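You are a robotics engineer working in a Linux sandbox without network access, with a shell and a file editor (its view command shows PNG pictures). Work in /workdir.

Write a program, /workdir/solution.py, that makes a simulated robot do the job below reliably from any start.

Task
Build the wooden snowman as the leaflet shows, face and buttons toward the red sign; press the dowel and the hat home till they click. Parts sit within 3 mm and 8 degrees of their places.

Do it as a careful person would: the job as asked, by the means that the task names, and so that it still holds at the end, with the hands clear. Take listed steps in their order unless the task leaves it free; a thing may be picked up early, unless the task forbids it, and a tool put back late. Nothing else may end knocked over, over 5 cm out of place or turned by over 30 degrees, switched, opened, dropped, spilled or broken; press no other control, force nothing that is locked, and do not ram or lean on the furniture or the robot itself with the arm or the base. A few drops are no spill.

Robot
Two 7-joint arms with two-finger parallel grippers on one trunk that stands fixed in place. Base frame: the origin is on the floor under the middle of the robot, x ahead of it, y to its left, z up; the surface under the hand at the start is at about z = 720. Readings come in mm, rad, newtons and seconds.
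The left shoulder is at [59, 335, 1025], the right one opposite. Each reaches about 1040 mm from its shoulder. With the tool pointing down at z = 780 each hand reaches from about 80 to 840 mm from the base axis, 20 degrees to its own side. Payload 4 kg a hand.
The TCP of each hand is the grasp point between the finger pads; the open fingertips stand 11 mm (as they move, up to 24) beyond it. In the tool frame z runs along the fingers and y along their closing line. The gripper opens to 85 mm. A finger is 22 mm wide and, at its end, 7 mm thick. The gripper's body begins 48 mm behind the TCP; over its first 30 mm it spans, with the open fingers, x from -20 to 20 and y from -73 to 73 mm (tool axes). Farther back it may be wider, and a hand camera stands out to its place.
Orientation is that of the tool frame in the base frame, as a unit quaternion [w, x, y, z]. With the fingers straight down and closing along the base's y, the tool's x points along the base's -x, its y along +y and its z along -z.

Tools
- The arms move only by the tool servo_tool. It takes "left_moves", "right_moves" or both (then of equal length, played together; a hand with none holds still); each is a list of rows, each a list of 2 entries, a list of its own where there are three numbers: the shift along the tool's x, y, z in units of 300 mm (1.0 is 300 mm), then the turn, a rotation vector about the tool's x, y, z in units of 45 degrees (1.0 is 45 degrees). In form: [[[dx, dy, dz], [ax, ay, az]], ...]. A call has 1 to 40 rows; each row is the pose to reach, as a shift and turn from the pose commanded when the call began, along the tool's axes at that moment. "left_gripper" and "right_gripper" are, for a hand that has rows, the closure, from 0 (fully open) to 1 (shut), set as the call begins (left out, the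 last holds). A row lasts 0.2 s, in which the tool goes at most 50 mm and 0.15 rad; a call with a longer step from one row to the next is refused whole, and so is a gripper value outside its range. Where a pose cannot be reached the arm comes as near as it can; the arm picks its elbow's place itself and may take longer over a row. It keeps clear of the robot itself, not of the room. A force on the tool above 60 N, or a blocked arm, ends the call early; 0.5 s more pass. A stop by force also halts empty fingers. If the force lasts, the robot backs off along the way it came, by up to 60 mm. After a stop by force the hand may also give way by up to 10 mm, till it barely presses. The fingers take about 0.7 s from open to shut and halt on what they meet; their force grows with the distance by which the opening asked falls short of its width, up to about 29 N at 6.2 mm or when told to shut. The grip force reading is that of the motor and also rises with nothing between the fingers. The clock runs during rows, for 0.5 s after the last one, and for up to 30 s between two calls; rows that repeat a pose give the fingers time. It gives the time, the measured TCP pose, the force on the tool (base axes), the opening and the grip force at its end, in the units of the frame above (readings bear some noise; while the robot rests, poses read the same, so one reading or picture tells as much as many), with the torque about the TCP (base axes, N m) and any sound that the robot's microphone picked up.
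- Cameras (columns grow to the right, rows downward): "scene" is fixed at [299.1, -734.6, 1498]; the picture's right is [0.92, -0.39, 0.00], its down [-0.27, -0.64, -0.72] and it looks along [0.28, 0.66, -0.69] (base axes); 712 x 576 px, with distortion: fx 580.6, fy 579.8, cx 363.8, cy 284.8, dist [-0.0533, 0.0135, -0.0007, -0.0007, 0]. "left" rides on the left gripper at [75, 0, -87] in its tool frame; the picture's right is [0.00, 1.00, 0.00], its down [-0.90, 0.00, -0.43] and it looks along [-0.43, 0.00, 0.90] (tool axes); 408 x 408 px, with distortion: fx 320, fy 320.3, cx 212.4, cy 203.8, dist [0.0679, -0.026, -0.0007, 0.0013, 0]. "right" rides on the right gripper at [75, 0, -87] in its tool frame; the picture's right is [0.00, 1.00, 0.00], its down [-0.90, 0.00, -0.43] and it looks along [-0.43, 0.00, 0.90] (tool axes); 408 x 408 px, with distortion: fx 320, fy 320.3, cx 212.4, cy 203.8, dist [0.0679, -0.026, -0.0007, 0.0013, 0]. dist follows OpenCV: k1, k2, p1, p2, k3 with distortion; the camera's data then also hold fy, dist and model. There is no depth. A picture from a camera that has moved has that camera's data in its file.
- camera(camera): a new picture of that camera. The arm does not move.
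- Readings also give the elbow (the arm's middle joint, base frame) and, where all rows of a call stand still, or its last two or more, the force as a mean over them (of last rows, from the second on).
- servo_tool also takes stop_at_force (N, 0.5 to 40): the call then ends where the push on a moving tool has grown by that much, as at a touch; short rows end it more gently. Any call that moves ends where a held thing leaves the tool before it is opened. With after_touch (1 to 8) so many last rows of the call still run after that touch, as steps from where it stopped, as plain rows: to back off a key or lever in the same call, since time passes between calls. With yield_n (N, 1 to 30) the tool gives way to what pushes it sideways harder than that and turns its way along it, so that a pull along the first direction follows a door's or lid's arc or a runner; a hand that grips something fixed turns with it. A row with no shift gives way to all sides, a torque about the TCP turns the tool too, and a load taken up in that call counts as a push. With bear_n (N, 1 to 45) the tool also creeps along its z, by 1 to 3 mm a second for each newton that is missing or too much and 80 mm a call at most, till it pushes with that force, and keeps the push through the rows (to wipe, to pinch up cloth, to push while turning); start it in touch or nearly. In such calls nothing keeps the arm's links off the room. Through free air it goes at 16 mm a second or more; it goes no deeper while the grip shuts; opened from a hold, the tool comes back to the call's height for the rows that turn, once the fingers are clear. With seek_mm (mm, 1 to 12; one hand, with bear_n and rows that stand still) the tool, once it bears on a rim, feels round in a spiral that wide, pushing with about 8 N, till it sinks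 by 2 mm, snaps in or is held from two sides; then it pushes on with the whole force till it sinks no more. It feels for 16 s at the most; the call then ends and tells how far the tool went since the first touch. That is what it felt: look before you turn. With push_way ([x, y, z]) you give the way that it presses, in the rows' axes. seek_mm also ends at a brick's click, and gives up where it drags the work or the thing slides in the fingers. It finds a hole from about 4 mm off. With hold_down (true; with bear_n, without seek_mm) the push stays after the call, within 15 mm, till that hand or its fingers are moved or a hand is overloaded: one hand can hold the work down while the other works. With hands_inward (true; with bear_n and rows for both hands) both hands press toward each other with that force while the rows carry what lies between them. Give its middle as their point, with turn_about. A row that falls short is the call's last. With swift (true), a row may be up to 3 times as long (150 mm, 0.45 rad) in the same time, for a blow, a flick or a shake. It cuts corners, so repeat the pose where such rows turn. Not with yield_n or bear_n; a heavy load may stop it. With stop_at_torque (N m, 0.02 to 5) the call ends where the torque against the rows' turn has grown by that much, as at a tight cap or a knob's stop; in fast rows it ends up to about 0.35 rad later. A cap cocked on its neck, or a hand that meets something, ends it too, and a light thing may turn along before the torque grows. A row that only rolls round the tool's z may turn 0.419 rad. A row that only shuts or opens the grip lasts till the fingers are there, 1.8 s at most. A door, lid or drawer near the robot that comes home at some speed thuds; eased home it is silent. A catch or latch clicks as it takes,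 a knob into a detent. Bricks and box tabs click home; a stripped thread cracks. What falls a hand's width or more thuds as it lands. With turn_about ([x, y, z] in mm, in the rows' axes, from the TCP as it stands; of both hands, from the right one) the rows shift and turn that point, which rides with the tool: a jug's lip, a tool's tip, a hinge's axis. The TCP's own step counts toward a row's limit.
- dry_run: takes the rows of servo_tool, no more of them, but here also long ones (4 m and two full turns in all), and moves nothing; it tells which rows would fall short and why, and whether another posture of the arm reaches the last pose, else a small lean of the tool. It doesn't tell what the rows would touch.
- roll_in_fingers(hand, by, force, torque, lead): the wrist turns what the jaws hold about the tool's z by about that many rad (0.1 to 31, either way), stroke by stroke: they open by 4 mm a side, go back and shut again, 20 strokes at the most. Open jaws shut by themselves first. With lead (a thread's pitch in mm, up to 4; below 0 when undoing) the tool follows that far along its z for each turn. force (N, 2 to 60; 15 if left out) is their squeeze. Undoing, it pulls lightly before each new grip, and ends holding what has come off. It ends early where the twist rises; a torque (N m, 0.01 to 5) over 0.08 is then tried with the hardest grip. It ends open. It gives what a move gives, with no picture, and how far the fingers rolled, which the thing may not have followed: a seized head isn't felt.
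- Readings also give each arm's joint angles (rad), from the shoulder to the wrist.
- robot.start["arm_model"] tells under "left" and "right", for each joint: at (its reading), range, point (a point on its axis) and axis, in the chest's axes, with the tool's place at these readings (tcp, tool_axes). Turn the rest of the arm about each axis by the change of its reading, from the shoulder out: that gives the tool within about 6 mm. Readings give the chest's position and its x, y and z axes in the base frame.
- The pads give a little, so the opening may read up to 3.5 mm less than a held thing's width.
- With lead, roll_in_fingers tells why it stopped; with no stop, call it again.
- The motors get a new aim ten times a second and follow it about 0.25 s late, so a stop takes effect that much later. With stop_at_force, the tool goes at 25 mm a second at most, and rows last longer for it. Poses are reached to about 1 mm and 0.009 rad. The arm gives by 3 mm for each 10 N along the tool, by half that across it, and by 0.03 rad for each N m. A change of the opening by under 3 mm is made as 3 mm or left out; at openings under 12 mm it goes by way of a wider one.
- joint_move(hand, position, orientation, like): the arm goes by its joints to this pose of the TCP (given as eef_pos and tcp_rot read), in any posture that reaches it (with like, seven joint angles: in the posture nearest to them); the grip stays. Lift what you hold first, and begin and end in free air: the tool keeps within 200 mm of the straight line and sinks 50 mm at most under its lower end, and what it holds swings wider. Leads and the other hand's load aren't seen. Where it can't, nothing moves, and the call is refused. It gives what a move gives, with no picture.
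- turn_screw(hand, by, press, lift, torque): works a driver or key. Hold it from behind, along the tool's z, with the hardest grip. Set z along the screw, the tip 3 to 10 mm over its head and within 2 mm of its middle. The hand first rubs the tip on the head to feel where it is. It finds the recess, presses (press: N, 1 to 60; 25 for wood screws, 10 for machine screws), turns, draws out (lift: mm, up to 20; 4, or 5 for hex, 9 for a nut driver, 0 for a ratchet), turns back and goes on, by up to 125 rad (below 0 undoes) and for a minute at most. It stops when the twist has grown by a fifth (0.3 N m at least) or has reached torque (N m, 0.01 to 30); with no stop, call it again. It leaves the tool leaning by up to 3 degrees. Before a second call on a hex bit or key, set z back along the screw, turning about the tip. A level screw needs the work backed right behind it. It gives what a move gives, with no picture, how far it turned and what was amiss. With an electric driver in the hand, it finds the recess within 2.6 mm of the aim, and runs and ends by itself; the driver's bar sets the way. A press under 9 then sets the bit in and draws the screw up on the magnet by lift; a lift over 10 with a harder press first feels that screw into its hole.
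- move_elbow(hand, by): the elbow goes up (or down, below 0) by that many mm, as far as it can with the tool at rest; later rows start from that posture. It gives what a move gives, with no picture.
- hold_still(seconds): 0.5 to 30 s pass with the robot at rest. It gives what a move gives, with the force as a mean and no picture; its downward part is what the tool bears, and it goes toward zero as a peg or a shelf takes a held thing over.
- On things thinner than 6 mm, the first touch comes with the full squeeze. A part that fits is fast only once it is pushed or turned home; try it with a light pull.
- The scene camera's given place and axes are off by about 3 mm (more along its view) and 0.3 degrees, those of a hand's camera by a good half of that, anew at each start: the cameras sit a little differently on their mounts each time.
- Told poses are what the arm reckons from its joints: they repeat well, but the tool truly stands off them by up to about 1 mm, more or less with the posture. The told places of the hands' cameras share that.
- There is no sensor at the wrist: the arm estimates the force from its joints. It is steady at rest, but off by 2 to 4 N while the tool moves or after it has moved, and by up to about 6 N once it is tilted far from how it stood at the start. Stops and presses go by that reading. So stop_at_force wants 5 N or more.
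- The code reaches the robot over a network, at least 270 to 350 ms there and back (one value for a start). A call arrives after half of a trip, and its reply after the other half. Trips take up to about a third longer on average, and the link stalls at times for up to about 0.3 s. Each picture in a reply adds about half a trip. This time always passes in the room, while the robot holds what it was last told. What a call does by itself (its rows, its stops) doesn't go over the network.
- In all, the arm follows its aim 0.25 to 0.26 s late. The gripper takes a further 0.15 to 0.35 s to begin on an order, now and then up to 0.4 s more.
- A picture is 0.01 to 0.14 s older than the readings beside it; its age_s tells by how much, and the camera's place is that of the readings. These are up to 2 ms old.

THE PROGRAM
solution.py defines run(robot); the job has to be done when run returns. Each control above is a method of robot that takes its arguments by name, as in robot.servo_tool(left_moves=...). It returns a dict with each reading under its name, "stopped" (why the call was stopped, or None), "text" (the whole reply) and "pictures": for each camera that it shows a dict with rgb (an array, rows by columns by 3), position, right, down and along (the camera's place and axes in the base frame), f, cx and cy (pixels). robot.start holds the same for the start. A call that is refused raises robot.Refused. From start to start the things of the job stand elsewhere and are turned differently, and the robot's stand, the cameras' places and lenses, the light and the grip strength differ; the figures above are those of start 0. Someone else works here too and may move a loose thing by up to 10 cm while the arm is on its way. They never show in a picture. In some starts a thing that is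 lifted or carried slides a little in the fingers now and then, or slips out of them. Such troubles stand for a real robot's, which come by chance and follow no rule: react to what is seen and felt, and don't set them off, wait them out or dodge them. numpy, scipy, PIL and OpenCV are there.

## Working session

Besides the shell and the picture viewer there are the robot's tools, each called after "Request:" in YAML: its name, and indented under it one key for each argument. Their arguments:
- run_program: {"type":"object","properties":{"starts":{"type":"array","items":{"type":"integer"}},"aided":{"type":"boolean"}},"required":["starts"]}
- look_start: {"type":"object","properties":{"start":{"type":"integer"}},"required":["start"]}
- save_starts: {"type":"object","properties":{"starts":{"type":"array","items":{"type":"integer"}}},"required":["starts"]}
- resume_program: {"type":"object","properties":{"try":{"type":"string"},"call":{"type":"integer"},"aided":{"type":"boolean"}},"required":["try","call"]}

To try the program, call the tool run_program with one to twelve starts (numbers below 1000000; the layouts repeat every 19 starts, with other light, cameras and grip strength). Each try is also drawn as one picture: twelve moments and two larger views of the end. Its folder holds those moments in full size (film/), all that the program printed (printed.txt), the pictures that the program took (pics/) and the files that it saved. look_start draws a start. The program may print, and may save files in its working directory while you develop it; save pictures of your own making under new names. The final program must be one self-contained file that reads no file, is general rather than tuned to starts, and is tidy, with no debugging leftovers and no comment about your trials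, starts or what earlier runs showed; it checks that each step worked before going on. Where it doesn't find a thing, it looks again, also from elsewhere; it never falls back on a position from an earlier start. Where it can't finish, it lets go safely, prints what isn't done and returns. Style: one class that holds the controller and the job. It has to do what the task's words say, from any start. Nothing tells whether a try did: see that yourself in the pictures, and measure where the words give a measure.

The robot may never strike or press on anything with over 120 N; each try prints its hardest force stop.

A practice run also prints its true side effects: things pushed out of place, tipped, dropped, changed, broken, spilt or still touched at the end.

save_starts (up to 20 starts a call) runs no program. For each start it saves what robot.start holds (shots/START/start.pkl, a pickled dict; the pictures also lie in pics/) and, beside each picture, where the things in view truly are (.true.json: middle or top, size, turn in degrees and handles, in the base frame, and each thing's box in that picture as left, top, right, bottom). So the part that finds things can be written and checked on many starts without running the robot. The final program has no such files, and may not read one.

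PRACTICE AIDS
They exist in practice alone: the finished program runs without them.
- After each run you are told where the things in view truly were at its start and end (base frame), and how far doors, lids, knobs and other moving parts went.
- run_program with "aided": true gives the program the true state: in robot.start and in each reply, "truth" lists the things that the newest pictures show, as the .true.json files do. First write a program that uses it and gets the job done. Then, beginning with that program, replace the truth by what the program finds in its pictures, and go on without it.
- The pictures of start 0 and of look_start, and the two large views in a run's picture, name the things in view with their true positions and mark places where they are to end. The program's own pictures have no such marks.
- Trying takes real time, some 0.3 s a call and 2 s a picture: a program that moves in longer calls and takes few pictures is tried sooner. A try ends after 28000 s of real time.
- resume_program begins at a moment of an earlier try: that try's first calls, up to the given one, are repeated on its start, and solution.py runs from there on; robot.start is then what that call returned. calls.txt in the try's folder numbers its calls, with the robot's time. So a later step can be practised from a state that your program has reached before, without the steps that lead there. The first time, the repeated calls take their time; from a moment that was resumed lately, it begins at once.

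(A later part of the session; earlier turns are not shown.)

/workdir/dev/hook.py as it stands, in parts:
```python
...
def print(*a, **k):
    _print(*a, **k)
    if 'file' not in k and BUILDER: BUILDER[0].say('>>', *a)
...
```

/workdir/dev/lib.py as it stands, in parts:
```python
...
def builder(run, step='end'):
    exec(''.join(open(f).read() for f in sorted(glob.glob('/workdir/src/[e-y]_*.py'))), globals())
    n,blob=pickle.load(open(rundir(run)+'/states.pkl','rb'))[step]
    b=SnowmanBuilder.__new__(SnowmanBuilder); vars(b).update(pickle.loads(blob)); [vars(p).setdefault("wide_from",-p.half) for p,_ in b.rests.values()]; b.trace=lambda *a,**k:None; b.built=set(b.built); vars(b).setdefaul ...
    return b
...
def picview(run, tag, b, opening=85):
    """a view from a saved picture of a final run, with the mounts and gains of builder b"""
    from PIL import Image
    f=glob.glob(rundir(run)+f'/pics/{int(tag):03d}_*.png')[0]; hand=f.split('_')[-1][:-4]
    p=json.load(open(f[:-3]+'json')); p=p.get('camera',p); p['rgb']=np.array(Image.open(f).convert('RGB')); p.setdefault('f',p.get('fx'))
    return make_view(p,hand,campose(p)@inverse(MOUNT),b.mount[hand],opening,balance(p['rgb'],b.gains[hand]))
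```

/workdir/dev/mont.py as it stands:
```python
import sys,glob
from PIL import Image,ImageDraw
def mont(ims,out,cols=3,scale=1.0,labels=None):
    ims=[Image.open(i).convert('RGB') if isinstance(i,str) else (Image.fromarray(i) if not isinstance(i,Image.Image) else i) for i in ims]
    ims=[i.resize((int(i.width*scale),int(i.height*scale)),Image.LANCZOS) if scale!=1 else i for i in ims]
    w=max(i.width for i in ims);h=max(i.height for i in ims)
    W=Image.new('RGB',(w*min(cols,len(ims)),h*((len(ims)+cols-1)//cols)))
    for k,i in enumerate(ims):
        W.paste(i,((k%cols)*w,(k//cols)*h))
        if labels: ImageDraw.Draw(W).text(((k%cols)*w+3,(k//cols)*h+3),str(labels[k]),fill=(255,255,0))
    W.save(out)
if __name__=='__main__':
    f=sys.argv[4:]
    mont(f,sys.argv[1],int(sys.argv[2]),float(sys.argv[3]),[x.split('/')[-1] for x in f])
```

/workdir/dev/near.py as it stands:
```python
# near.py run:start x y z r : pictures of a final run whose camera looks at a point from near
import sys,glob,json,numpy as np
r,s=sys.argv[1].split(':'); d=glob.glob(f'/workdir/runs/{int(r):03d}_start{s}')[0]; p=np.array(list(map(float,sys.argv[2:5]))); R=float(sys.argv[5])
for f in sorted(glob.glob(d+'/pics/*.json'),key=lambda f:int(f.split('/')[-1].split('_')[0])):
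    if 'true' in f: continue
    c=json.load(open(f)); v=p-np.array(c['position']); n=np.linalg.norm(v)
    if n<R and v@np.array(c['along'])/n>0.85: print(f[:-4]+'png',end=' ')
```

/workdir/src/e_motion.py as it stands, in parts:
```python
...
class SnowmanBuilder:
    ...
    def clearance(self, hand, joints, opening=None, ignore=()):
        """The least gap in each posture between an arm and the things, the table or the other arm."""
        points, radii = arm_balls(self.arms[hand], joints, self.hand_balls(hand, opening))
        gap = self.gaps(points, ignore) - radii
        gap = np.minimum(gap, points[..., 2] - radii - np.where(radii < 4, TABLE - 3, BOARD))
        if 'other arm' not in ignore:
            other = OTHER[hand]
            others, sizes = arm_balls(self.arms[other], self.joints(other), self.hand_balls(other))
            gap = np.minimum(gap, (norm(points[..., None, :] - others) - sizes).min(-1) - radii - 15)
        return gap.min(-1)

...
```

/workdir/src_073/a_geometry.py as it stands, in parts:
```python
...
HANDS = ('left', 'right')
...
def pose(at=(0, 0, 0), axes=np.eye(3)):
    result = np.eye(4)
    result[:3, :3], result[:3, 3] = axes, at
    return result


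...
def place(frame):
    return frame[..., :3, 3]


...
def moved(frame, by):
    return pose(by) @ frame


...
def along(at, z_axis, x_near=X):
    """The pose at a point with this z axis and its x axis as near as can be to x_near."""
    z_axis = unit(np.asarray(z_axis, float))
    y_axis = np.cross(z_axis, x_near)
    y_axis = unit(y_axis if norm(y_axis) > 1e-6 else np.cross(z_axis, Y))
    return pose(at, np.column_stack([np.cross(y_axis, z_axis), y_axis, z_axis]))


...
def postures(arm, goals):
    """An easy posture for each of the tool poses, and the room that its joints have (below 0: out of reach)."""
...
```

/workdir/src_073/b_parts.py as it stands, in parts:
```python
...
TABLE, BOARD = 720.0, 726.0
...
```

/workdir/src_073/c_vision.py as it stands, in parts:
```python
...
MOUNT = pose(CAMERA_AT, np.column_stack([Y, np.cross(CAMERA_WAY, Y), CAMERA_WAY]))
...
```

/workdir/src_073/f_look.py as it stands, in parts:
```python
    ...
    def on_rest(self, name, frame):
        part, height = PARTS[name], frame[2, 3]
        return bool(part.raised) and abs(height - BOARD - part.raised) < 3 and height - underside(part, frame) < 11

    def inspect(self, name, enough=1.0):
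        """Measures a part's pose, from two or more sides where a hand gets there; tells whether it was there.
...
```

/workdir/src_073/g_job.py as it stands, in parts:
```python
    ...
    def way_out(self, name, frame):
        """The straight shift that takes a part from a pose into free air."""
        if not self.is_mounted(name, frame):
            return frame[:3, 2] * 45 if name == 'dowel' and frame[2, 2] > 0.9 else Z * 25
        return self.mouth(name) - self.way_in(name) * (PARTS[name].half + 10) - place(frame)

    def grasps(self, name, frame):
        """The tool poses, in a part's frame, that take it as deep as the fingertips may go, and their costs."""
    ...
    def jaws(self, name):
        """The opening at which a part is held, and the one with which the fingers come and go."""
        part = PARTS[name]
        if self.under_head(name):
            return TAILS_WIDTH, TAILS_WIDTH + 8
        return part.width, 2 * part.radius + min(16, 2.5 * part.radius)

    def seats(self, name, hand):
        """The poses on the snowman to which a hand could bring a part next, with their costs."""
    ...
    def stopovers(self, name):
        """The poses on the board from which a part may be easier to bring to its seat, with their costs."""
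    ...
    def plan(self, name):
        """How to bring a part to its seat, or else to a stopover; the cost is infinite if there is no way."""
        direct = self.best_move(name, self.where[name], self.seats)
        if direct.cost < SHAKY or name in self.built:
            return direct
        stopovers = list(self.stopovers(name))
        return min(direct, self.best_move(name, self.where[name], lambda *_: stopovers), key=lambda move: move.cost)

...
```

Request:
run_program:
  starts: [260,261,262,263,264,265,266,267,268,269,270,271]

```text
start 260: the program ran to its end; ended at 1315 s after 635 calls; force stops 0; side effects: none; picture: runs/073_start260/film.png
truly, at the start (base frame, mm): large ball middle [687.0, 76.0, 749.0], turned -77.0 degrees; buttoned ball middle [536.0, 1.0, 745.0], turned 81.0 degrees; felt scarf middle [603.0, 317.0, 730.0], turned -165.0 degrees; snowman head middle [605.0, -3.0, 742.0], turned 79.0 degrees; hat brim middle [705.0, -335.0, 737.0], turned -90.0 degrees; carrot nose middle [585.0, 155.0, 742.0], turned 180.0 degrees; twig arm middle [565.0, 247.0, 742.0], turned 90.0 degrees; twig arm middle [575.0, -447.0, 742.0], turned -90.0 degrees; long dowel middle [715.0, -235.0, 804.0], turned 180.0 degrees; hat crown middle [615.0, -447.0, 739.0], turned 174.0 degrees; log stand middle [645.0, -115.0, 743.0], turned -90.0 degrees; snowman project board middle [625.0, -115.0, 738.0], turned -90.0 degrees
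truly, at the end (base frame, mm): large ball middle [646.0, -116.0, 769.0], turned -79.0 degrees; buttoned ball middle [646.0, -116.0, 811.0], turned -88.0 degrees; felt scarf middle [650.0, -114.0, 834.0], turned -88.0 degrees; snowman head middle [646.0, -116.0, 854.0], turned -88.0 degrees; hat brim middle [646.0, -116.0, 872.0], turned 33.0 degrees; carrot nose middle [619.0, -117.0, 854.0], turned -178.0 degrees; twig arm middle [645.0, -79.0, 828.0], turned 92.0 degrees; twig arm middle [647.0, -153.0, 828.0], turned -88.0 degrees; hat crown middle [646.0, -116.0, 888.0], turned -156.0 degrees
The snowman is built.

start 261: the program ran to its end; ended at 3428 s after 1477 calls; force stops 0; side effects: none; picture: runs/073_start261/film.png
truly, at the start (base frame, mm): large ball middle [666.0, 128.0, 749.0], turned 78.0 degrees; buttoned ball middle [595.0, -299.0, 745.0], turned 8.0 degrees; felt scarf middle [513.0, 346.0, 730.0], turned -103.0 degrees; snowman head middle [637.0, 40.0, 742.0], turned -106.0 degrees; hat brim middle [705.0, -285.0, 737.0], turned -90.0 degrees; carrot nose middle [585.0, 205.0, 742.0], turned 180.0 degrees; twig arm middle [565.0, 297.0, 742.0], turned 90.0 degrees; twig arm middle [575.0, -397.0, 742.0], turned -90.0 degrees; long dowel middle [715.0, -185.0, 804.0], turned 180.0 degrees; hat crown middle [677.0, -346.0, 739.0], turned -74.0 degrees; log stand middle [645.0, -65.0, 743.0], turned -90.0 degrees; snowman project board middle [625.0, -65.0, 738.0], turned -90.0 degrees
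truly, at the end (base frame, mm): large ball middle [646.0, -65.0, 769.0], turned 79.0 degrees; buttoned ball middle [646.0, -65.0, 811.0], turned -76.0 degrees; felt scarf middle [649.0, -62.0, 834.0], turned -77.0 degrees; snowman head middle [645.0, -65.0, 854.0], turned -90.0 degrees; hat brim middle [645.0, -65.0, 872.0], turned 144.0 degrees; carrot nose middle [165.0, -143.0, 51.0], turned -48.0 degrees; twig arm middle [565.0, 297.0, 742.0], turned 90.0 degrees; twig arm middle [575.0, -397.0, 742.0], turned -90.0 degrees; hat crown middle [645.0, -65.0, 888.0], turned 107.0 degrees
nose: cannot find the nose
nose: cannot find the nose
nose: cannot find the nose
nose: cannot find the nose
nose: cannot find the nose
nose: cannot find the nose
nose: cannot find the nose
nose: the fingers missed the nose
nose: cannot find the nose
nose: cannot find the nose
nose: cannot find the nose
nose: cannot find the nose
nose: cannot find the nose
nose: cannot find the nose
nose: the fingers missed the nose
nose: cannot find the nose
nose: the fingers missed the nose
Not done: nose, left twig, right twig

start 262: the program ran to its end; ended at 2504 s after 1268 calls; force stops 0; side effects: none; picture: runs/073_start262/film.png
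truly, at the start (base frame, mm): large ball middle [647.0, 185.0, 749.0], turned -19.0 degrees; buttoned ball middle [566.0, -180.0, 745.0], turned -157.0 degrees; felt scarf middle [420.0, 322.0, 728.0], turned -43.0 degrees; snowman head middle [365.0, 238.0, 736.0], turned 7.0 degrees; hat brim middle [655.0, -235.0, 737.0], turned -90.0 degrees; carrot nose middle [535.0, 255.0, 742.0], turned 180.0 degrees; twig arm middle [515.0, 347.0, 742.0], turned 90.0 degrees; twig arm middle [525.0, -347.0, 742.0], turned -90.0 degrees; long dowel middle [665.0, -135.0, 804.0], turned 180.0 degrees; hat crown middle [664.0, -398.0, 739.0], turned -166.0 degrees; log stand middle [595.0, -15.0, 743.0], turned -90.0 degrees; snowman project board middle [575.0, -15.0, 738.0], turned -90.0 degrees; snowman leaflet middle [862.0, -54.0, 853.0], turned -84.0 degrees
truly, at the end (base frame, mm): large ball middle [639.0, -62.0, 769.0], turned -60.0 degrees; buttoned ball middle [639.0, -62.0, 811.0], turned -98.0 degrees; felt scarf middle [644.0, -61.0, 834.0], turned -101.0 degrees; snowman head middle [639.0, -62.0, 854.0], turned -101.0 degrees; hat brim middle [639.0, -62.0, 872.0], turned 168.0 degrees; carrot nose middle [548.0, 250.0, 742.0], turned -177.0 degrees; twig arm middle [527.0, 318.0, 742.0], turned 98.0 degrees; twig arm middle [529.0, -351.0, 742.0], turned -91.0 degrees; long dowel middle [639.0, -62.0, 809.0], turned 171.0 degrees; hat crown middle [638.0, -62.0, 888.0], turned -91.0 degrees
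dowel: the dowel slipped out of the fingers
dowel: the dowel is no longer where it was
dowel: the fingers met something on their way to the dowel
dowel: there is no free way to the snowman with the dowel
dowel: the dowel slipped out of the fingers
dowel: the dowel slipped out of the fingers
dowel: the fingers missed the dowel
dowel: the dowel is no longer where it was
Not done: crown, nose, left twig, right twig

start 263: the program ran to its end; ended at 1887 s after 850 calls; force stops 0; side effects: none; picture: runs/073_start263/film.png
truly, at the start (base frame, mm): large ball middle [697.0, 123.0, 749.0], turned -78.0 degrees; buttoned ball middle [440.0, -86.0, 745.0], turned -94.0 degrees; felt scarf middle [422.0, 219.0, 729.0], turned 101.0 degrees; snowman head middle [496.0, 18.0, 742.0], turned -92.0 degrees; hat brim middle [655.0, -335.0, 737.0], turned -90.0 degrees; carrot nose middle [535.0, 155.0, 742.0], turned 180.0 degrees; twig arm middle [515.0, 247.0, 742.0], turned 90.0 degrees; twig arm middle [525.0, -447.0, 742.0], turned -90.0 degrees; long dowel middle [665.0, -235.0, 804.0], turned -180.0 degrees; hat crown middle [590.0, -388.0, 739.0], turned -54.0 degrees; log stand middle [595.0, -115.0, 743.0], turned -90.0 degrees; snowman project board middle [575.0, -115.0, 738.0], turned -90.0 degrees
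truly, at the end (base frame, mm): large ball middle [596.0, -119.0, 769.0], turned 8.0 degrees; buttoned ball middle [596.0, -119.0, 811.0], turned -87.0 degrees; felt scarf middle [601.0, -116.0, 834.0], turned -87.0 degrees; snowman head middle [597.0, -119.0, 854.0], turned -87.0 degrees; hat brim middle [596.0, -119.0, 872.0], turned 5.0 degrees; carrot nose middle [567.0, -121.0, 854.0], turned -176.0 degrees; twig arm middle [594.0, -82.0, 828.0], turned 93.0 degrees; twig arm middle [598.0, -156.0, 828.0], turned -86.0 degrees; hat crown middle [596.0, -120.0, 889.0], turned -139.0 degrees; log stand middle [596.0, -118.0, 743.0], turned -87.0 degrees; snowman project board middle [575.0, -115.0, 738.0], turned -90.0 degrees
The snowman is built.

start 264: the program ran to its end; ended at 1105 s after 491 calls; force stops 0; side effects: none; picture: runs/073_start264/film.png
truly, at the start (base frame, mm): large ball middle [702.0, -72.0, 749.0], turned -114.0 degrees; buttoned ball middle [462.0, -367.0, 745.0], turned 74.0 degrees; felt scarf middle [697.0, 199.0, 730.0], turned 97.0 degrees; snowman head middle [543.0, 133.0, 742.0], turned 84.0 degrees; hat brim middle [655.0, -285.0, 737.0], turned -90.0 degrees; carrot nose middle [535.0, 205.0, 742.0], turned 180.0 degrees; twig arm middle [515.0, 297.0, 742.0], turned 90.0 degrees; twig arm middle [525.0, -397.0, 742.0], turned -90.0 degrees; long dowel middle [665.0, -185.0, 804.0], turned 180.0 degrees; hat crown middle [617.0, -349.0, 739.0], turned -146.0 degrees; log stand middle [595.0, -65.0, 743.0], turned -90.0 degrees; snowman project board middle [575.0, -65.0, 738.0], turned -90.0 degrees; snowman leaflet middle [857.0, -70.0, 853.0], turned -88.0 degrees
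truly, at the end (base frame, mm): large ball middle [596.0, -65.0, 769.0], turned 5.0 degrees; buttoned ball middle [597.0, -65.0, 811.0], turned -90.0 degrees; felt scarf middle [601.0, -63.0, 834.0], turned -90.0 degrees; snowman head middle [597.0, -65.0, 854.0], turned -90.0 degrees; hat brim middle [596.0, -65.0, 872.0], turned -92.0 degrees; carrot nose middle [535.0, 205.0, 742.0], turned 180.0 degrees; twig arm middle [515.0, 297.0, 742.0], turned 90.0 degrees; twig arm middle [525.0, -397.0, 742.0], turned -90.0 degrees; hat crown middle [596.0, -65.0, 889.0], turned 155.0 degrees
nose: no hand can get at the nose
nose: no hand can get at the nose
nose: no hand can get at the nose
nose: no hand can get at the nose
nose: no hand can get at the nose
nose: no hand can get at the nose
nose: no hand can get at the nose
nose: no hand can get at the nose
nose: no hand can get at the nose
nose: no hand can get at the nose
nose: no hand can get at the nose
nose: no hand can get at the nose
nose: no hand can get at the nose
nose: no hand can get at the nose
nose: no hand can get at the nose
nose: no hand can get at the nose
nose: no hand can get at the nose
nose: no hand can get at the nose
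nose: no hand can get at the nose
nose: no hand can get at the nose
Not done: nose, left twig, right twig

start 265: the program ran to its end; ended at 1312 s after 636 calls; force stops 0; side effects: none; picture: runs/073_start265/film.png
truly, at the start (base frame, mm): large ball middle [752.0, 124.0, 749.0], turned 6.0 degrees; buttoned ball middle [533.0, -310.0, 745.0], turned 66.0 degrees; felt scarf middle [527.0, 147.0, 730.0], turned 65.0 degrees; snowman head middle [609.0, -264.0, 742.0], turned 109.0 degrees; hat brim middle [705.0, -335.0, 737.0], turned -90.0 degrees; carrot nose middle [585.0, 155.0, 742.0], turned 180.0 degrees; twig arm middle [565.0, 247.0, 742.0], turned 90.0 degrees; twig arm middle [575.0, -447.0, 742.0], turned -90.0 degrees; long dowel middle [715.0, -235.0, 804.0], turned 180.0 degrees; hat crown middle [677.0, -496.0, 739.0], turned -30.0 degrees; log stand middle [645.0, -115.0, 743.0], turned -90.0 degrees; snowman project board middle [625.0, -115.0, 738.0], turned -90.0 degrees
truly, at the end (base frame, mm): large ball middle [645.0, -115.0, 769.0], turned -54.0 degrees; buttoned ball middle [645.0, -116.0, 811.0], turned -92.0 degrees; felt scarf middle [650.0, -113.0, 834.0], turned -92.0 degrees; snowman head middle [645.0, -116.0, 854.0], turned -92.0 degrees; hat brim middle [645.0, -116.0, 872.0], turned 117.0 degrees; carrot nose middle [618.0, -115.0, 854.0], turned 178.0 degrees; twig arm middle [647.0, -79.0, 828.0], turned 87.0 degrees; twig arm middle [644.0, -153.0, 828.0], turned -90.0 degrees; hat crown middle [645.0, -115.0, 888.0], turned 30.0 degrees
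The snowman is built.

start 266: the program ran to its end; ended at 1105 s after 487 calls; force stops 0; side effects: none; picture: runs/073_start266/film.png
truly, at the start (base frame, mm): large ball middle [694.0, 38.0, 749.0], turned -54.0 degrees; buttoned ball middle [582.0, -268.0, 745.0], turned 175.0 degrees; felt scarf middle [468.0, 360.0, 730.0], turned 104.0 degrees; snowman head middle [505.0, 144.0, 742.0], turned -152.0 degrees; hat brim middle [655.0, -285.0, 737.0], turned -90.0 degrees; carrot nose middle [535.0, 205.0, 742.0], turned 180.0 degrees; twig arm middle [515.0, 297.0, 742.0], turned 90.0 degrees; twig arm middle [525.0, -397.0, 742.0], turned -90.0 degrees; long dowel middle [665.0, -185.0, 804.0], turned 180.0 degrees; hat crown middle [599.0, -403.0, 739.0], turned -66.0 degrees; log stand middle [595.0, -65.0, 743.0], turned -90.0 degrees; snowman project board middle [575.0, -65.0, 738.0], turned -90.0 degrees; snowman leaflet middle [869.0, -136.0, 853.0], turned -95.0 degrees
truly, at the end (base frame, mm): large ball middle [596.0, -65.0, 769.0], turned 35.0 degrees; buttoned ball middle [596.0, -65.0, 811.0], turned -90.0 degrees; felt scarf middle [600.0, -63.0, 834.0], turned -90.0 degrees; snowman head middle [596.0, -65.0, 854.0], turned -91.0 degrees; hat brim middle [596.0, -65.0, 872.0], turned -175.0 degrees; carrot nose middle [535.0, 205.0, 742.0], turned 180.0 degrees; twig arm middle [515.0, 297.0, 742.0], turned 90.0 degrees; twig arm middle [525.0, -397.0, 742.0], turned -90.0 degrees; hat crown middle [596.0, -65.0, 889.0], turned 176.0 degrees
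nose: no hand can get at the nose
nose: no hand can get at the nose
nose: no hand can get at the nose
nose: no hand can get at the nose
nose: no hand can get at the nose
nose: no hand can get at the nose
nose: no hand can get at the nose
nose: no hand can get at the nose
nose: no hand can get at the nose
nose: no hand can get at the nose
nose: no hand can get at the nose
nose: no hand can get at the nose
nose: no hand can get at the nose
nose: no hand can get at the nose
nose: no hand can get at the nose
nose: no hand can get at the nose
nose: no hand can get at the nose
nose: no hand can get at the nose
nose: no hand can get at the nose
nose: no hand can get at the nose
Not done: nose, left twig, right twig

start 267: the program ran to its end; ended at 1341 s after 644 calls; force stops 0; side effects: none; picture: runs/073_start267/film.png
truly, at the start (base frame, mm): large ball middle [644.0, 58.0, 749.0], turned -107.0 degrees; buttoned ball middle [434.0, -125.0, 745.0], turned -71.0 degrees; felt scarf middle [665.0, 297.0, 730.0], turned 118.0 degrees; snowman head middle [472.0, 55.0, 742.0], turned 160.0 degrees; hat brim middle [655.0, -285.0, 737.0], turned -90.0 degrees; carrot nose middle [535.0, 205.0, 742.0], turned 180.0 degrees; twig arm middle [515.0, 297.0, 742.0], turned 90.0 degrees; twig arm middle [525.0, -397.0, 742.0], turned -90.0 degrees; long dowel middle [665.0, -185.0, 804.0], turned 180.0 degrees; hat crown middle [671.0, -455.0, 739.0], turned -57.0 degrees; log stand middle [595.0, -65.0, 743.0], turned -90.0 degrees; snowman project board middle [575.0, -65.0, 738.0], turned -90.0 degrees; snowman leaflet middle [865.0, -42.0, 853.0], turned -89.0 degrees
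truly, at the end (base frame, mm): large ball middle [595.0, -67.0, 769.0], turned -47.0 degrees; buttoned ball middle [594.0, -67.0, 811.0], turned -92.0 degrees; felt scarf middle [599.0, -64.0, 834.0], turned -92.0 degrees; snowman head middle [594.0, -67.0, 854.0], turned -92.0 degrees; hat brim middle [594.0, -66.0, 872.0], turned -66.0 degrees; carrot nose middle [567.0, -66.0, 854.0], turned 178.0 degrees; twig arm middle [596.0, -30.0, 828.0], turned 88.0 degrees; twig arm middle [593.0, -103.0, 828.0], turned -91.0 degrees; hat crown middle [593.0, -67.0, 888.0], turned -58.0 degrees
The snowman is built.

start 268: the program ran to its end; ended at 1248 s after 618 calls; force stops 0; side effects: none; picture: runs/073_start268/film.png
truly, at the start (base frame, mm): large ball middle [616.0, 63.0, 749.0], turned 120.0 degrees; buttoned ball middle [468.0, -334.0, 745.0], turned -176.0 degrees; felt scarf middle [613.0, 285.0, 730.0], turned -152.0 degrees; snowman head middle [432.0, -205.0, 742.0], turned -155.0 degrees; hat brim middle [655.0, -285.0, 737.0], turned -90.0 degrees; carrot nose middle [535.0, 205.0, 742.0], turned 180.0 degrees; twig arm middle [515.0, 297.0, 742.0], turned 90.0 degrees; twig arm middle [525.0, -397.0, 742.0], turned -90.0 degrees; long dowel middle [665.0, -185.0, 804.0], turned 180.0 degrees; hat crown middle [612.0, -413.0, 739.0], turned -43.0 degrees; log stand middle [595.0, -65.0, 743.0], turned -90.0 degrees; snowman project board middle [575.0, -65.0, 738.0], turned -90.0 degrees
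truly, at the end (base frame, mm): large ball middle [595.0, -65.0, 769.0], turned -180.0 degrees; buttoned ball middle [595.0, -64.0, 811.0], turned -88.0 degrees; felt scarf middle [599.0, -61.0, 834.0], turned -88.0 degrees; snowman head middle [595.0, -64.0, 854.0], turned -88.0 degrees; hat brim middle [595.0, -64.0, 872.0], turned -59.0 degrees; carrot nose middle [568.0, -65.0, 854.0], turned -179.0 degrees; twig arm middle [594.0, -27.0, 828.0], turned 92.0 degrees; twig arm middle [596.0, -101.0, 828.0], turned -89.0 degrees; hat crown middle [595.0, -64.0, 888.0], turned 136.0 degrees
The snowman is built.

start 269: the program ran to its end; ended at 1603 s after 745 calls; force stops 0; side effects: none; picture: runs/073_start269/film.png
truly, at the start (base frame, mm): large ball middle [751.0, -166.0, 749.0], turned 151.0 degrees; buttoned ball middle [600.0, -241.0, 745.0], turned -43.0 degrees; felt scarf middle [647.0, 137.0, 730.0], turned -34.0 degrees; snowman head middle [414.0, 115.0, 736.0], turned -108.0 degrees; hat brim middle [705.0, -335.0, 737.0], turned -90.0 degrees; carrot nose middle [585.0, 155.0, 742.0], turned 180.0 degrees; twig arm middle [565.0, 247.0, 742.0], turned 90.0 degrees; twig arm middle [575.0, -447.0, 742.0], turned -90.0 degrees; long dowel middle [715.0, -235.0, 804.0], turned 180.0 degrees; hat crown middle [661.0, -474.0, 739.0], turned -120.0 degrees; log stand middle [645.0, -115.0, 743.0], turned -90.0 degrees; snowman project board middle [625.0, -115.0, 738.0], turned -90.0 degrees
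truly, at the end (base frame, mm): large ball middle [645.0, -116.0, 769.0], turned 65.0 degrees; buttoned ball middle [645.0, -116.0, 811.0], turned -90.0 degrees; felt scarf middle [650.0, -114.0, 834.0], turned -90.0 degrees; snowman head middle [646.0, -116.0, 854.0], turned -89.0 degrees; hat brim middle [645.0, -116.0, 873.0], turned -59.0 degrees; carrot nose middle [618.0, -116.0, 854.0], turned -179.0 degrees; twig arm middle [645.0, -79.0, 828.0], turned 91.0 degrees; twig arm middle [645.0, -153.0, 827.0], turned -90.0 degrees; hat crown middle [645.0, -117.0, 888.0], turned 60.0 degrees
The snowman is built.

start 270: the program ran to its end; ended at 1385 s after 665 calls; force stops 0; side effects: none; picture: runs/073_start270/film.png
truly, at the start (base frame, mm): large ball middle [672.0, 28.0, 749.0], turned -103.0 degrees; buttoned ball middle [510.0, -269.0, 745.0], turned -10.0 degrees; felt scarf middle [516.0, 296.0, 730.0], turned -15.0 degrees; snowman head middle [509.0, 119.0, 742.0], turned 33.0 degrees; hat brim middle [705.0, -335.0, 737.0], turned -90.0 degrees; carrot nose middle [585.0, 155.0, 742.0], turned 180.0 degrees; twig arm middle [565.0, 247.0, 742.0], turned 90.0 degrees; twig arm middle [575.0, -447.0, 742.0], turned -90.0 degrees; long dowel middle [715.0, -235.0, 804.0], turned 180.0 degrees; hat crown middle [688.0, -450.0, 739.0], turned -171.0 degrees; log stand middle [645.0, -115.0, 743.0], turned -90.0 degrees; snowman project board middle [625.0, -115.0, 738.0], turned -90.0 degrees
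truly, at the end (base frame, mm): large ball middle [646.0, -116.0, 769.0], turned -103.0 degrees; buttoned ball middle [646.0, -115.0, 811.0], turned -88.0 degrees; felt scarf middle [650.0, -113.0, 834.0], turned -88.0 degrees; snowman head middle [647.0, -115.0, 854.0], turned -87.0 degrees; hat brim middle [646.0, -115.0, 872.0], turned -147.0 degrees; carrot nose middle [619.0, -116.0, 854.0], turned -177.0 degrees; twig arm middle [645.0, -78.0, 827.0], turned 91.0 degrees; twig arm middle [647.0, -152.0, 828.0], turned -88.0 degrees; hat crown middle [646.0, -115.0, 888.0], turned -111.0 degrees
scarf: the scarf is no longer where it was
The snowman is built.

start 271: the program ran to its end; ended at 1282 s after 643 calls; force stops 0; side effects: none; picture: runs/073_start271/film.png
truly, at the start (base frame, mm): large ball middle [810.0, 264.0, 743.0], turned -13.0 degrees; buttoned ball middle [482.0, -224.0, 745.0], turned -154.0 degrees; felt scarf middle [434.0, 329.0, 730.0], turned 45.0 degrees; snowman head middle [479.0, 104.0, 742.0], turned -127.0 degrees; hat brim middle [655.0, -285.0, 737.0], turned -90.0 degrees; carrot nose middle [535.0, 205.0, 742.0], turned 180.0 degrees; twig arm middle [515.0, 297.0, 742.0], turned 90.0 degrees; twig arm middle [525.0, -397.0, 742.0], turned -90.0 degrees; long dowel middle [665.0, -185.0, 804.0], turned 180.0 degrees; hat crown middle [668.0, -395.0, 739.0], turned -151.0 degrees; log stand middle [595.0, -65.0, 743.0], turned -90.0 degrees; snowman project board middle [575.0, -65.0, 738.0], turned -90.0 degrees; snowman leaflet middle [868.0, -130.0, 853.0], turned -96.0 degrees
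truly, at the end (base frame, mm): large ball middle [595.0, -65.0, 769.0], turned -72.0 degrees; buttoned ball middle [595.0, -65.0, 811.0], turned -89.0 degrees; felt scarf middle [599.0, -62.0, 834.0], turned -89.0 degrees; snowman head middle [595.0, -65.0, 854.0], turned -89.0 degrees; hat brim middle [595.0, -64.0, 872.0], turned -122.0 degrees; carrot nose middle [567.0, -65.0, 854.0], turned -180.0 degrees; twig arm middle [594.0, -28.0, 828.0], turned 91.0 degrees; twig arm middle [595.0, -101.0, 828.0], turned -90.0 degrees; hat crown middle [594.0, -65.0, 888.0], turned 29.0 degrees
scarf: the scarf has tipped in the fingers
The snowman is built.
```

```bash
cd /workdir; F=$(python dev/near.py 73:264 535 205 742 220 | cut -d' ' -f1-4); G=$(python dev/near.py 73:266 535 205 742 220 | cut -d' ' -f1-4); echo $F $G; python dev/mont.py /tmp/m.png 4 0.8 $F $G; sed -n 80,140p dev/sim.py
```

```text
/workdir/runs/073_start264/pics/294_left.png /workdir/runs/073_start264/pics/298_right.png /workdir/runs/073_start264/pics/419_left.png /workdir/runs/073_start264/pics/421_left.png /workdir/runs/073_start266/pics/275_left.png /workdir/runs/073_start266/pics/277_left.png /workdir/runs/073_start266/pics/281_right.png /workdir/runs/073_start266/pics/413_left.png
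    def pinch(s): super().pinch(); s.home.add('nose')
    def press_twigs(s): super().press_twigs(); s.home.update(TWIGS)
    def press(s,name): super().press(name); s.home.add(name)
    @contextlib.contextmanager
    def attempt(s,what):
        try: yield
        except Exception as e: s.say('>>',what,repr(e),[f.name for f in traceback.extract_tb(e.__traceback__)][2:])
    def review(s,names):
        r=super().review(names)
        if r: s.say('review wrong',r)
        return r
def one(layout,seed,verbose=False):
    global TRIES; TRIES=6
    b=builder(SRC[layout],'dowel'); b.__class__=Sim; TRIES=6
    rng=np.random.default_rng(seed*100+layout); b.rng=rng; b.robot=Fake(b,rng); b.lines=[]; b.pics=0; b.plans=[]; b.block=dict(left=0,right=0); b.handled=[]; b.prodded=set(); b.turned={}; b.verbose=verbose
    b.twist=0.3*(seed>0); b.rests={}; [b.note_rest(n) for n in RESTS if n in b.where]
    for h in HANDS:
        T=forward(b.arms[h],b.joints(h))[0]; b.readings[h+'_eef_pos']=place(T); b.readings[h+'_tcp_rot']=quat(T); b.aim[h]=T
    moves=[]
    for name in ['stand',*STEPS] if seed else []:
        if rng.random()<(0.3 if name not in RESTS else 0.15):
            for _ in range(50):
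                sh=heading(rng.uniform(0,360))*rng.uniform(20,100); T=moved(b.where[name],sh); p=PARTS[name]
                if name in RESTS:
                    model,ways=restings(name)[1]; w=ways[rng.integers(len(ways))]; T=pose((*place(T)[:2],w[2,3]),w[:3,:3]); T=righted(name,T)
                else: T=turned(T,Z*rng.uniform(-1,1)*(10 if name=='stand' else 180))
                B=balls_of(p,T)
                if (b.gaps(B[:,:3],(name,'sign'))-B[:,3]).min()>(40 if name=='stand' else 12) and cv2.pointPolygonTest(b.board,tuple(place(T)[:2]),True)>p.radius:
                    if name=='stand': b.set_stand(T)
                    else: b.where[name]=T
                    moves.append(name); break
    t=time.time(); stand=place(b.where['stand'])[:2].round()
    undone=b.follow_leaflet()
    for h in HANDS:
        if not b.park(h): b.say('not parked',h) if norm(place(b.aim[h])[:2]-stand)<250 else 0
    r=b.robot
    print(f'L{layout} seed {seed} stand {stand} {"UNDONE "+str(undone) if undone else "ok"} rows {r.rows} swings {r.swings} pics {b.pics} plans {len(b.plans)} room {r.minroom:.2f} low {r.low[0]} {time.time()-t:.0f}s moved {moves}',flush=True)
    for l,n in collections.Counter(b.lines).items(): print('     ',n,l[:230],flush=True)
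    return b
if __name__=='__main__':
    for seed in eval(sys.argv[1]):
        for layout in eval(sys.argv[2]): one(layout,seed,len(sys.argv)>3)
```

```bash
cd /workdir && cat > dev/t_264.py <<'E'
exec(open('/workdir/dev/lib.py').read())
import subprocess
S=int(sys.argv[1]); 
src=[d for r in (46,47,55,61) for d in glob.glob(f'/workdir/runs/0{r}_*') if int(d.split('start')[1])%19==S%19][0]
b=builder(src,'nose'); b.trace=lambda n,f,s,l,*a:print('  ',n,place(f),f[:3,2],round(s,2))
b.prodded=set(); b.tried=[]
print(src,{k:place(v).round() for k,v in b.where.items()})
tags=[int(f.split('/')[-1].split('_')[0]) for f in subprocess.check_output(f'python dev/near.py 73:{S} 535 205 742 220',shell=True,text=True).split()]
print(tags)
p=b.plan('nose'); print('logged state',p.cost,getattr(p,'hand',0))
b.mount={h:MOUNT for h in HANDS}
it=iter([picview(f'73:{S}',t,b,85) for t in tags if t>400]); b.look=lambda *a,**k:next(it)
print(b.inspect('nose'), b.where['nose'], b.on_rest('nose',b.where['nose']))
print(len(b.grasps('nose',b.where['nose'])[0]))
print([round(c) if c<1e9 else c for t,c in b.stopovers('nose')])
p=b.plan('nose'); print(p.cost,getattr(p,'hand',0))
E
python dev/t_264.py 264; python dev/t_264.py 266
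```

```text
/workdir/runs/047_start55 {'left twig': array([516., 297., 742.]), 'right twig': array([ 523., -398.,  742.]), 'stand': array([596., -66., 736.]), 'nose': array([537., 204., 742.]), 'sign': array([552., -65., 753.]), 'dowel': array([597., -65., 810.]), 'large ball': array([596., -64., 769.]), 'buttoned ball': array([596., -66., 811.]), 'scarf': array([596., -66., 834.]), 'head': array([595., -66., 854.]), 'brim': array([598., -64., 872.]), 'crown': array([597., -67., 889.])}
[294, 298, 419, 421, 426, 428, 432, 434, 439, 441, 445, 447, 452, 454, 458, 460, 464, 467, 471, 473, 477, 479, 484, 486, 490, 492, 496, 498, 503, 505, 509, 511, 515, 517, 522, 524, 528, 530, 534, 536, 541, 543]
logged state 64.4588466438104 right
   nose [533.32 204.64 741.97] [-1. -0.  0.] 1.0
   nose [533.89 205.04 743.4 ] [-1. -0. -0.] 0.99
True [[ -0.    -0.    -1.   533.89]
 [ -0.     1.    -0.   205.04]
 [  1.     0.    -0.   742.  ]
 [  0.     0.     0.     1.  ]] True
4
[27, 27, 27, 27, 27, 27, 27, 27, 27, 27, 69, 27]
64.4588466438104 right
/workdir/runs/047_start57 {'left twig': array([517., 298., 742.]), 'right twig': array([ 526., -396.,  742.]), 'nose': array([538., 205., 742.]), 'stand': array([595., -65., 736.]), 'sign': array([551., -65., 753.]), 'dowel': array([594., -65., 810.]), 'large ball': array([594., -65., 769.]), 'buttoned ball': array([595., -65., 811.]), 'scarf': array([595., -66., 834.]), 'head': array([595., -64., 854.]), 'brim': array([594., -65., 872.]), 'crown': array([595., -65., 890.])}
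[275, 277, 281, 413, 415, 420, 423, 428, 431, 435, 437, 441, 444, 448, 450, 454, 456, 461, 463, 467, 469, 473, 475, 480, 482, 486, 488, 492, 494, 499, 501, 505, 507, 511, 513, 518, 520, 524, 526, 530, 532, 537, 539]
logged state 89.12348758168869 right
   nose [535.33 205.34 742.15] [-1.   -0.    0.01] 0.97
   nose [534.29 204.01 739.43] [-1.    0.    0.02] 0.95
True [[  0.     0.    -1.   534.29]
 [ -0.     1.     0.   204.01]
 [  1.     0.     0.   742.  ]
 [  0.     0.     0.     1.  ]] True
4
[52, 52, 52, 52, 52, 52, 52, 52, 52, 52, inf, 52]
89.12348758168869 right
```

View /tmp/m.png

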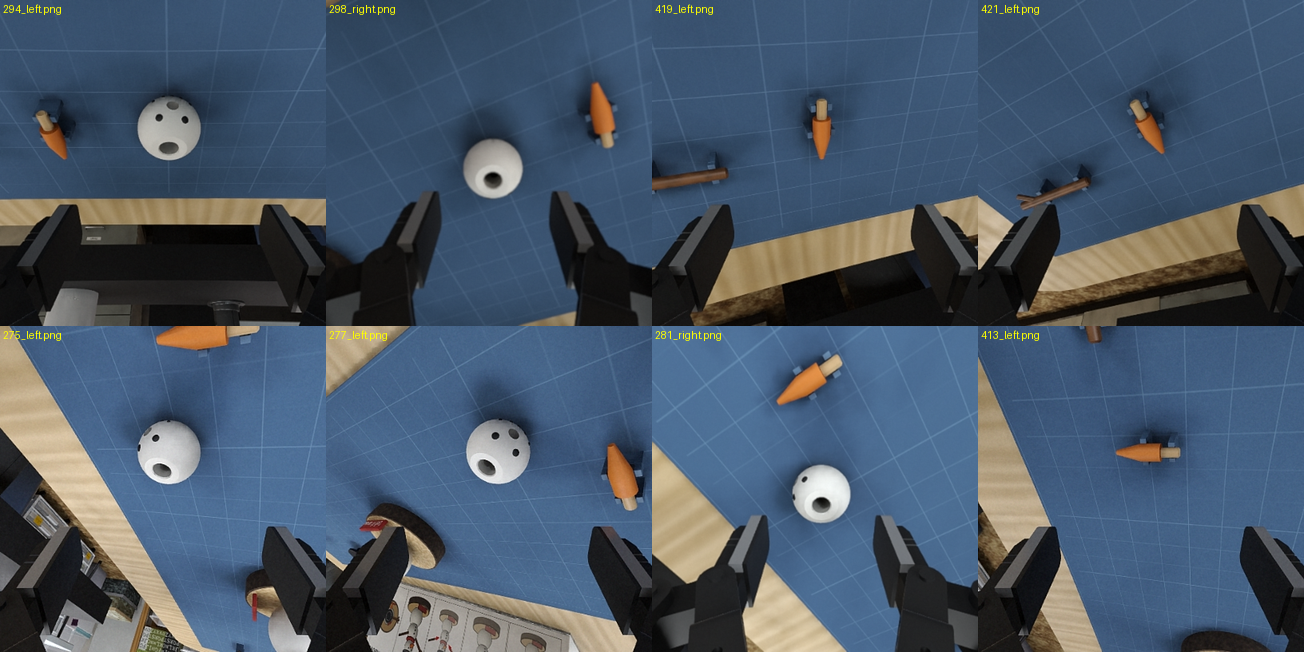

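```bash
cd /workdir && cat > dev/t_nose.py <<'E'
exec(open('/workdir/dev/lib.py').read())
for d in [x for r in (47,55,61) for x in sorted(glob.glob(f'/workdir/runs/0{r}_*'))]:
    try: b=builder(d,'nose')
    except Exception as e: continue
    b.prodded=set(); b.tried=[]
    lying=along((520,100,BOARD+5.5),X,Z)
    tools,costs=b.grasps('nose',lying)
    line_=f"{d[-8:]} L{int(d.split('start')[1])%19} n{len(tools)}"
    for hand in HANDS:
        for target,c in b.seats('nose',hand):
            at=target@tools[:2]; out=b.way_out('nose',target)
            goals=np.concatenate([at,moved(at,out),at@pose(-Z*50)])
            joints,room=postures(b.arms[hand],goals)
            gap=np.minimum(*(b.clearance(hand,joints,o,('nose','nose rest','other arm')) for o in b.jaws('nose')))
            line_+=f" | {hand[0]}{60-c} r{room.reshape(3,-1).min(0).round(2)} g{gap.reshape(3,-1).min(0).round(1)}"
    print(line_.replace('  ',' '))
E
python dev/t_nose.py
```

```text
_start51 L13 n6 | l60 r[0.33 0.37] g[2.4 3.2] | l52 r[0.  0.01] g[2.4 3.2] | r60 r[0.5 0.57] g[2.4 3.2] | r52 r[0.34 0.41] g[2.5 3.3]
_start52 L14 n6 | l60 r[0.39 0.47] g[1.3 2.1] | l52 r[0.11 0.14] g[1.5 2.2] | r60 r[0.47 0.56] g[1.3 2.1] | r52 r[0.29 0.36] g[1.4 2.1]
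_start53 L15 n6 | l60 r[0.57 0.67] g[1.8 2.6] | l52 r[0.32 0.35] g[2. 2.7] | r60 r[0.63 0.71] g[1.8 2.7] | r52 r[0.38 0.4 ] g[1.9 2.7]
_start54 L16 n6 | l60 r[0.33 0.02] g[1.7 2.5] | l52 r[-0.01 -0.08] g[1.7 2.5] | r60 r[0.61 0.69] g[1.7 2.5] | r52 r[0.46 0.53] g[1.8 2.5]
_start55 L17 n6 | l60 r[0.54 0.5 ] g[4.2 5. ] | l52 r[0.2 0.15] g[4.4 5.1] | r60 r[0.63 0.71] g[4.2 5.1] | r52 r[0.43 0.51] g[4.2 5. ]
_start56 L18 n6 | l60 r[0.34 0.32] g[3. 3.9] | l52 r[-0.01 -0.04] g[3. 3.8] | r60 r[0.48 0.55] g[3. 3.8] | r52 r[0.33 0.4 ] g[3.3 4. ]
_start57 L0 n6 | l60 r[0.55 0.38] g[-0.1 0.7] | l52 r[0.19 0.08] g[-0.1 0.7] | r60 r[0.61 0.7 ] g[-0.1 0.6] | r52 r[0.42 0.5 ] g[0.1 0.8]
_start65 L8 n6 | l60 r[0.55 0.35] g[0.2 1.1] | l52 r[0.19 0.06] g[0.4 1.1] | r60 r[0.61 0.7 ] g[0.2 1.1] | r52 r[0.41 0.5 ] g[0.4 1.1]
_start66 L9 n6 | l60 r[0.55 0.33] g[1.7 2.5] | l52 r[0.18 0.05] g[1.8 2.5] | r60 r[0.61 0.7 ] g[1.7 2.5] | r52 r[0.42 0.5 ] g[1.8 2.6]
_start68 L11 n6 | l60 r[0.55 0.42] g[1.9 2.7] | l52 r[0.19 0.1 ] g[2.3 2.9] | r60 r[0.63 0.72] g[1.9 2.8] | r52 r[0.43 0.51] g[1.8 2.6]
_start72 L15 n6 | l60 r[0.57 0.67] g[2.4 3.1] | l52 r[0.31 0.35] g[2.6 3.3] | r60 r[0.64 0.71] g[2.4 3.2] | r52 r[0.39 0.41] g[2.4 3.1]
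_start73 L16 n6 | l60 r[0.36 0.06] g[1.4 2.2] | l52 r[ 0.01 -0.07] g[1.5 2.2] | r60 r[0.62 0.7 ] g[1.4 2.2] | r52 r[0.46 0.54] g[1.5 2.3]
start212 L3 n6 | l60 r[0.31 0.37] g[0.6 1.4] | l52 r[0.  0.01] g[0.8 1.5] | r60 r[0.49 0.57] g[0.6 1.4] | r52 r[0.33 0.4 ] g[0.7 1.4]
start213 L4 n6 | l60 r[0.32 0.37] g[1.9 2.7] | l52 r[-0. -0.] g[2. 2.8] | r60 r[0.49 0.56] g[1.9 2.7] | r52 r[0.34 0.4 ] g[2. 2.8]
start214 L5 n6 | l60 r[0.55 0.3 ] g[3.2 4. ] | l52 r[0.18 0.04] g[3.2 4. ] | r60 r[0.61 0.7 ] g[3.2 4. ] | r52 r[0.42 0.5 ] g[3.4 4.1]
start215 L6 n6 | l60 r[0.57 0.66] g[1. 1.8] | l52 r[0.37 0.45] g[1.1 1.8] | r60 r[0.61 0.31] g[1. 1.8] | r52 r[0.24 0.07] g[1.1 1.8]
start216 L7 n6 | l60 r[0.61 0.64] g[2.8 3.6] | l52 r[0.31 0.28] g[2.7 3.5] | r60 r[0.59 0.69] g[2.7 3.5] | r52 r[0.36 0.43] g[3. 3.7]
start217 L8 n6 | l60 r[0.56 0.43] g[0.9 1.7] | l52 r[0.2 0.11] g[1. 1.7] | r60 r[0.63 0.72] g[0.9 1.7] | r52 r[0.43 0.51] g[1.1 1.8]
start218 L9 n6 | l60 r[0.55 0.41] g[2.4 3.3] | l52 r[0.19 0.1 ] g[2.5 3.2] | r60 r[0.62 0.71] g[2.4 3.2] | r52 r[0.42 0.51] g[2.6 3.3]
start219 L10 n6 | l60 r[0.35 0.44] g[1.5 2.3] | l52 r[0.11 0.15] g[1.9 2.5] | r60 r[0.52 0.61] g[1.5 2.4] | r52 r[0.31 0.39] g[1.4 2.2]
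start220 L11 n6 | l60 r[0.55 0.31] g[1.4 2.1] | l52 r[0.18 0.04] g[1.6 2.3] | r60 r[0.6 0.69] g[1.4 2.2] | r52 r[0.41 0.49] g[1.3 2.1]
start221 L12 n6 | l60 r[0.43 0.19] g[-0.1 0.6] | l52 r[ 0.05 -0.08] g[0.2 0.8] | r60 r[0.62 0.7 ] g[-0.1 0.7] | r52 r[0.46 0.54] g[-0.2 0.6]
start222 L13 n6 | l60 r[0.33 0.26] g[1.2 2. ] | l52 r[-0.03 -0.08] g[1.4 2.1] | r60 r[0.46 0.53] g[1.2 2.1] | r52 r[0.32 0.38] g[1.3 2. ]
start223 L14 n6 | l60 r[0.41 0.47] g[0.7 1.5] | l52 r[0.1 0.12] g[0.8 1.6] | r60 r[0.46 0.54] g[0.7 1.5] | r52 r[0.29 0.36] g[0.7 1.5]
start224 L15 n6 | l60 r[0.62 0.65] g[0.8 1.6] | l52 r[0.32 0.29] g[1. 1.7] | r60 r[0.59 0.69] g[0.8 1.6] | r52 r[0.36 0.42] g[0.9 1.6]
start225 L16 n6 | l60 r[ 0.18 -0.03] g[0.9 1.6] | l52 r[-0.07 -0.01] g[1.1 1.8] | r60 r[0.58 0.66] g[0.9 1.7] | r52 r[0.43 0.51] g[0.9 1.6]
start226 L17 n6 | l60 r[0.55 0.38] g[1.1 1.9] | l52 r[0.18 0.08] g[1.4 2.1] | r60 r[0.61 0.7 ] g[1.1 2. ] | r52 r[0.42 0.5 ] g[1.1 1.8]
start227 L18 n6 | l60 r[0.32 0.37] g[2.3 3.1] | l52 r[-0. -0.] g[2.4 3.1] | r60 r[0.48 0.56] g[2.3 3.1] | r52 r[0.33 0.4 ] g[2.4 3.1]
start228 L0 n6 | l60 r[-1. -1.] g[68.2 65.8] | l52 r[-1. -1.] g[45.9 43.6] | r60 r[0.46 0.43] g[-1.3 -0.5] | r52 r[0.56 0.53] g[-1.1 -0.4]
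start229 L1 n6 | l60 r[0.56 0.38] g[1.8 2.6] | l52 r[0.19 0.08] g[2. 2.7] | r60 r[0.62 0.71] g[1.8 2.7] | r52 r[0.42 0.51] g[1.9 2.6]
start230 L2 n6 | l60 r[0.55 0.46] g[2.1 2.9] | l52 r[0.2 0.12] g[2.2 2.9] | r60 r[0.62 0.72] g[2.1 2.9] | r52 r[0.43 0.51] g[2.2 2.9]
start231 L3 n6 | l60 r[0.32 0.37] g[3.5 4.3] | l52 r[-0. 0.] g[3.6 4.4] | r60 r[0.49 0.57] g[3.5 4.3] | r52 r[0.34 0.41] g[3.7 4.4]
start232 L4 n6 | l60 r[0.33 0.3 ] g[0.8 1.6] | l52 r[-0.02 -0.06] g[1. 1.7] | r60 r[0.46 0.54] g[0.8 1.6] | r52 r[0.32 0.39] g[0.8 1.6]
start238 L10 n6 | l60 r[0.4 0.47] g[2.7 3.5] | l52 r[0.1 0.12] g[2.8 3.6] | r60 r[0.47 0.55] g[2.7 3.5] | r52 r[0.29 0.36] g[2.7 3.5]
start241 L13 n6 | l60 r[0.34 0.33] g[2.3 3.1] | l52 r[-0.01 -0.04] g[2.4 3.1] | r60 r[0.48 0.55] g[2.3 3.1] | r52 r[0.33 0.4 ] g[2.5 3.2]
start242 L14 n6 | l60 r[0.4 0.47] g[1.5 2.3] | l52 r[0.11 0.13] g[1.6 2.3] | r60 r[0.46 0.55] g[1.5 2.3] | r52 r[0.28 0.35] g[1.6 2.4]
```

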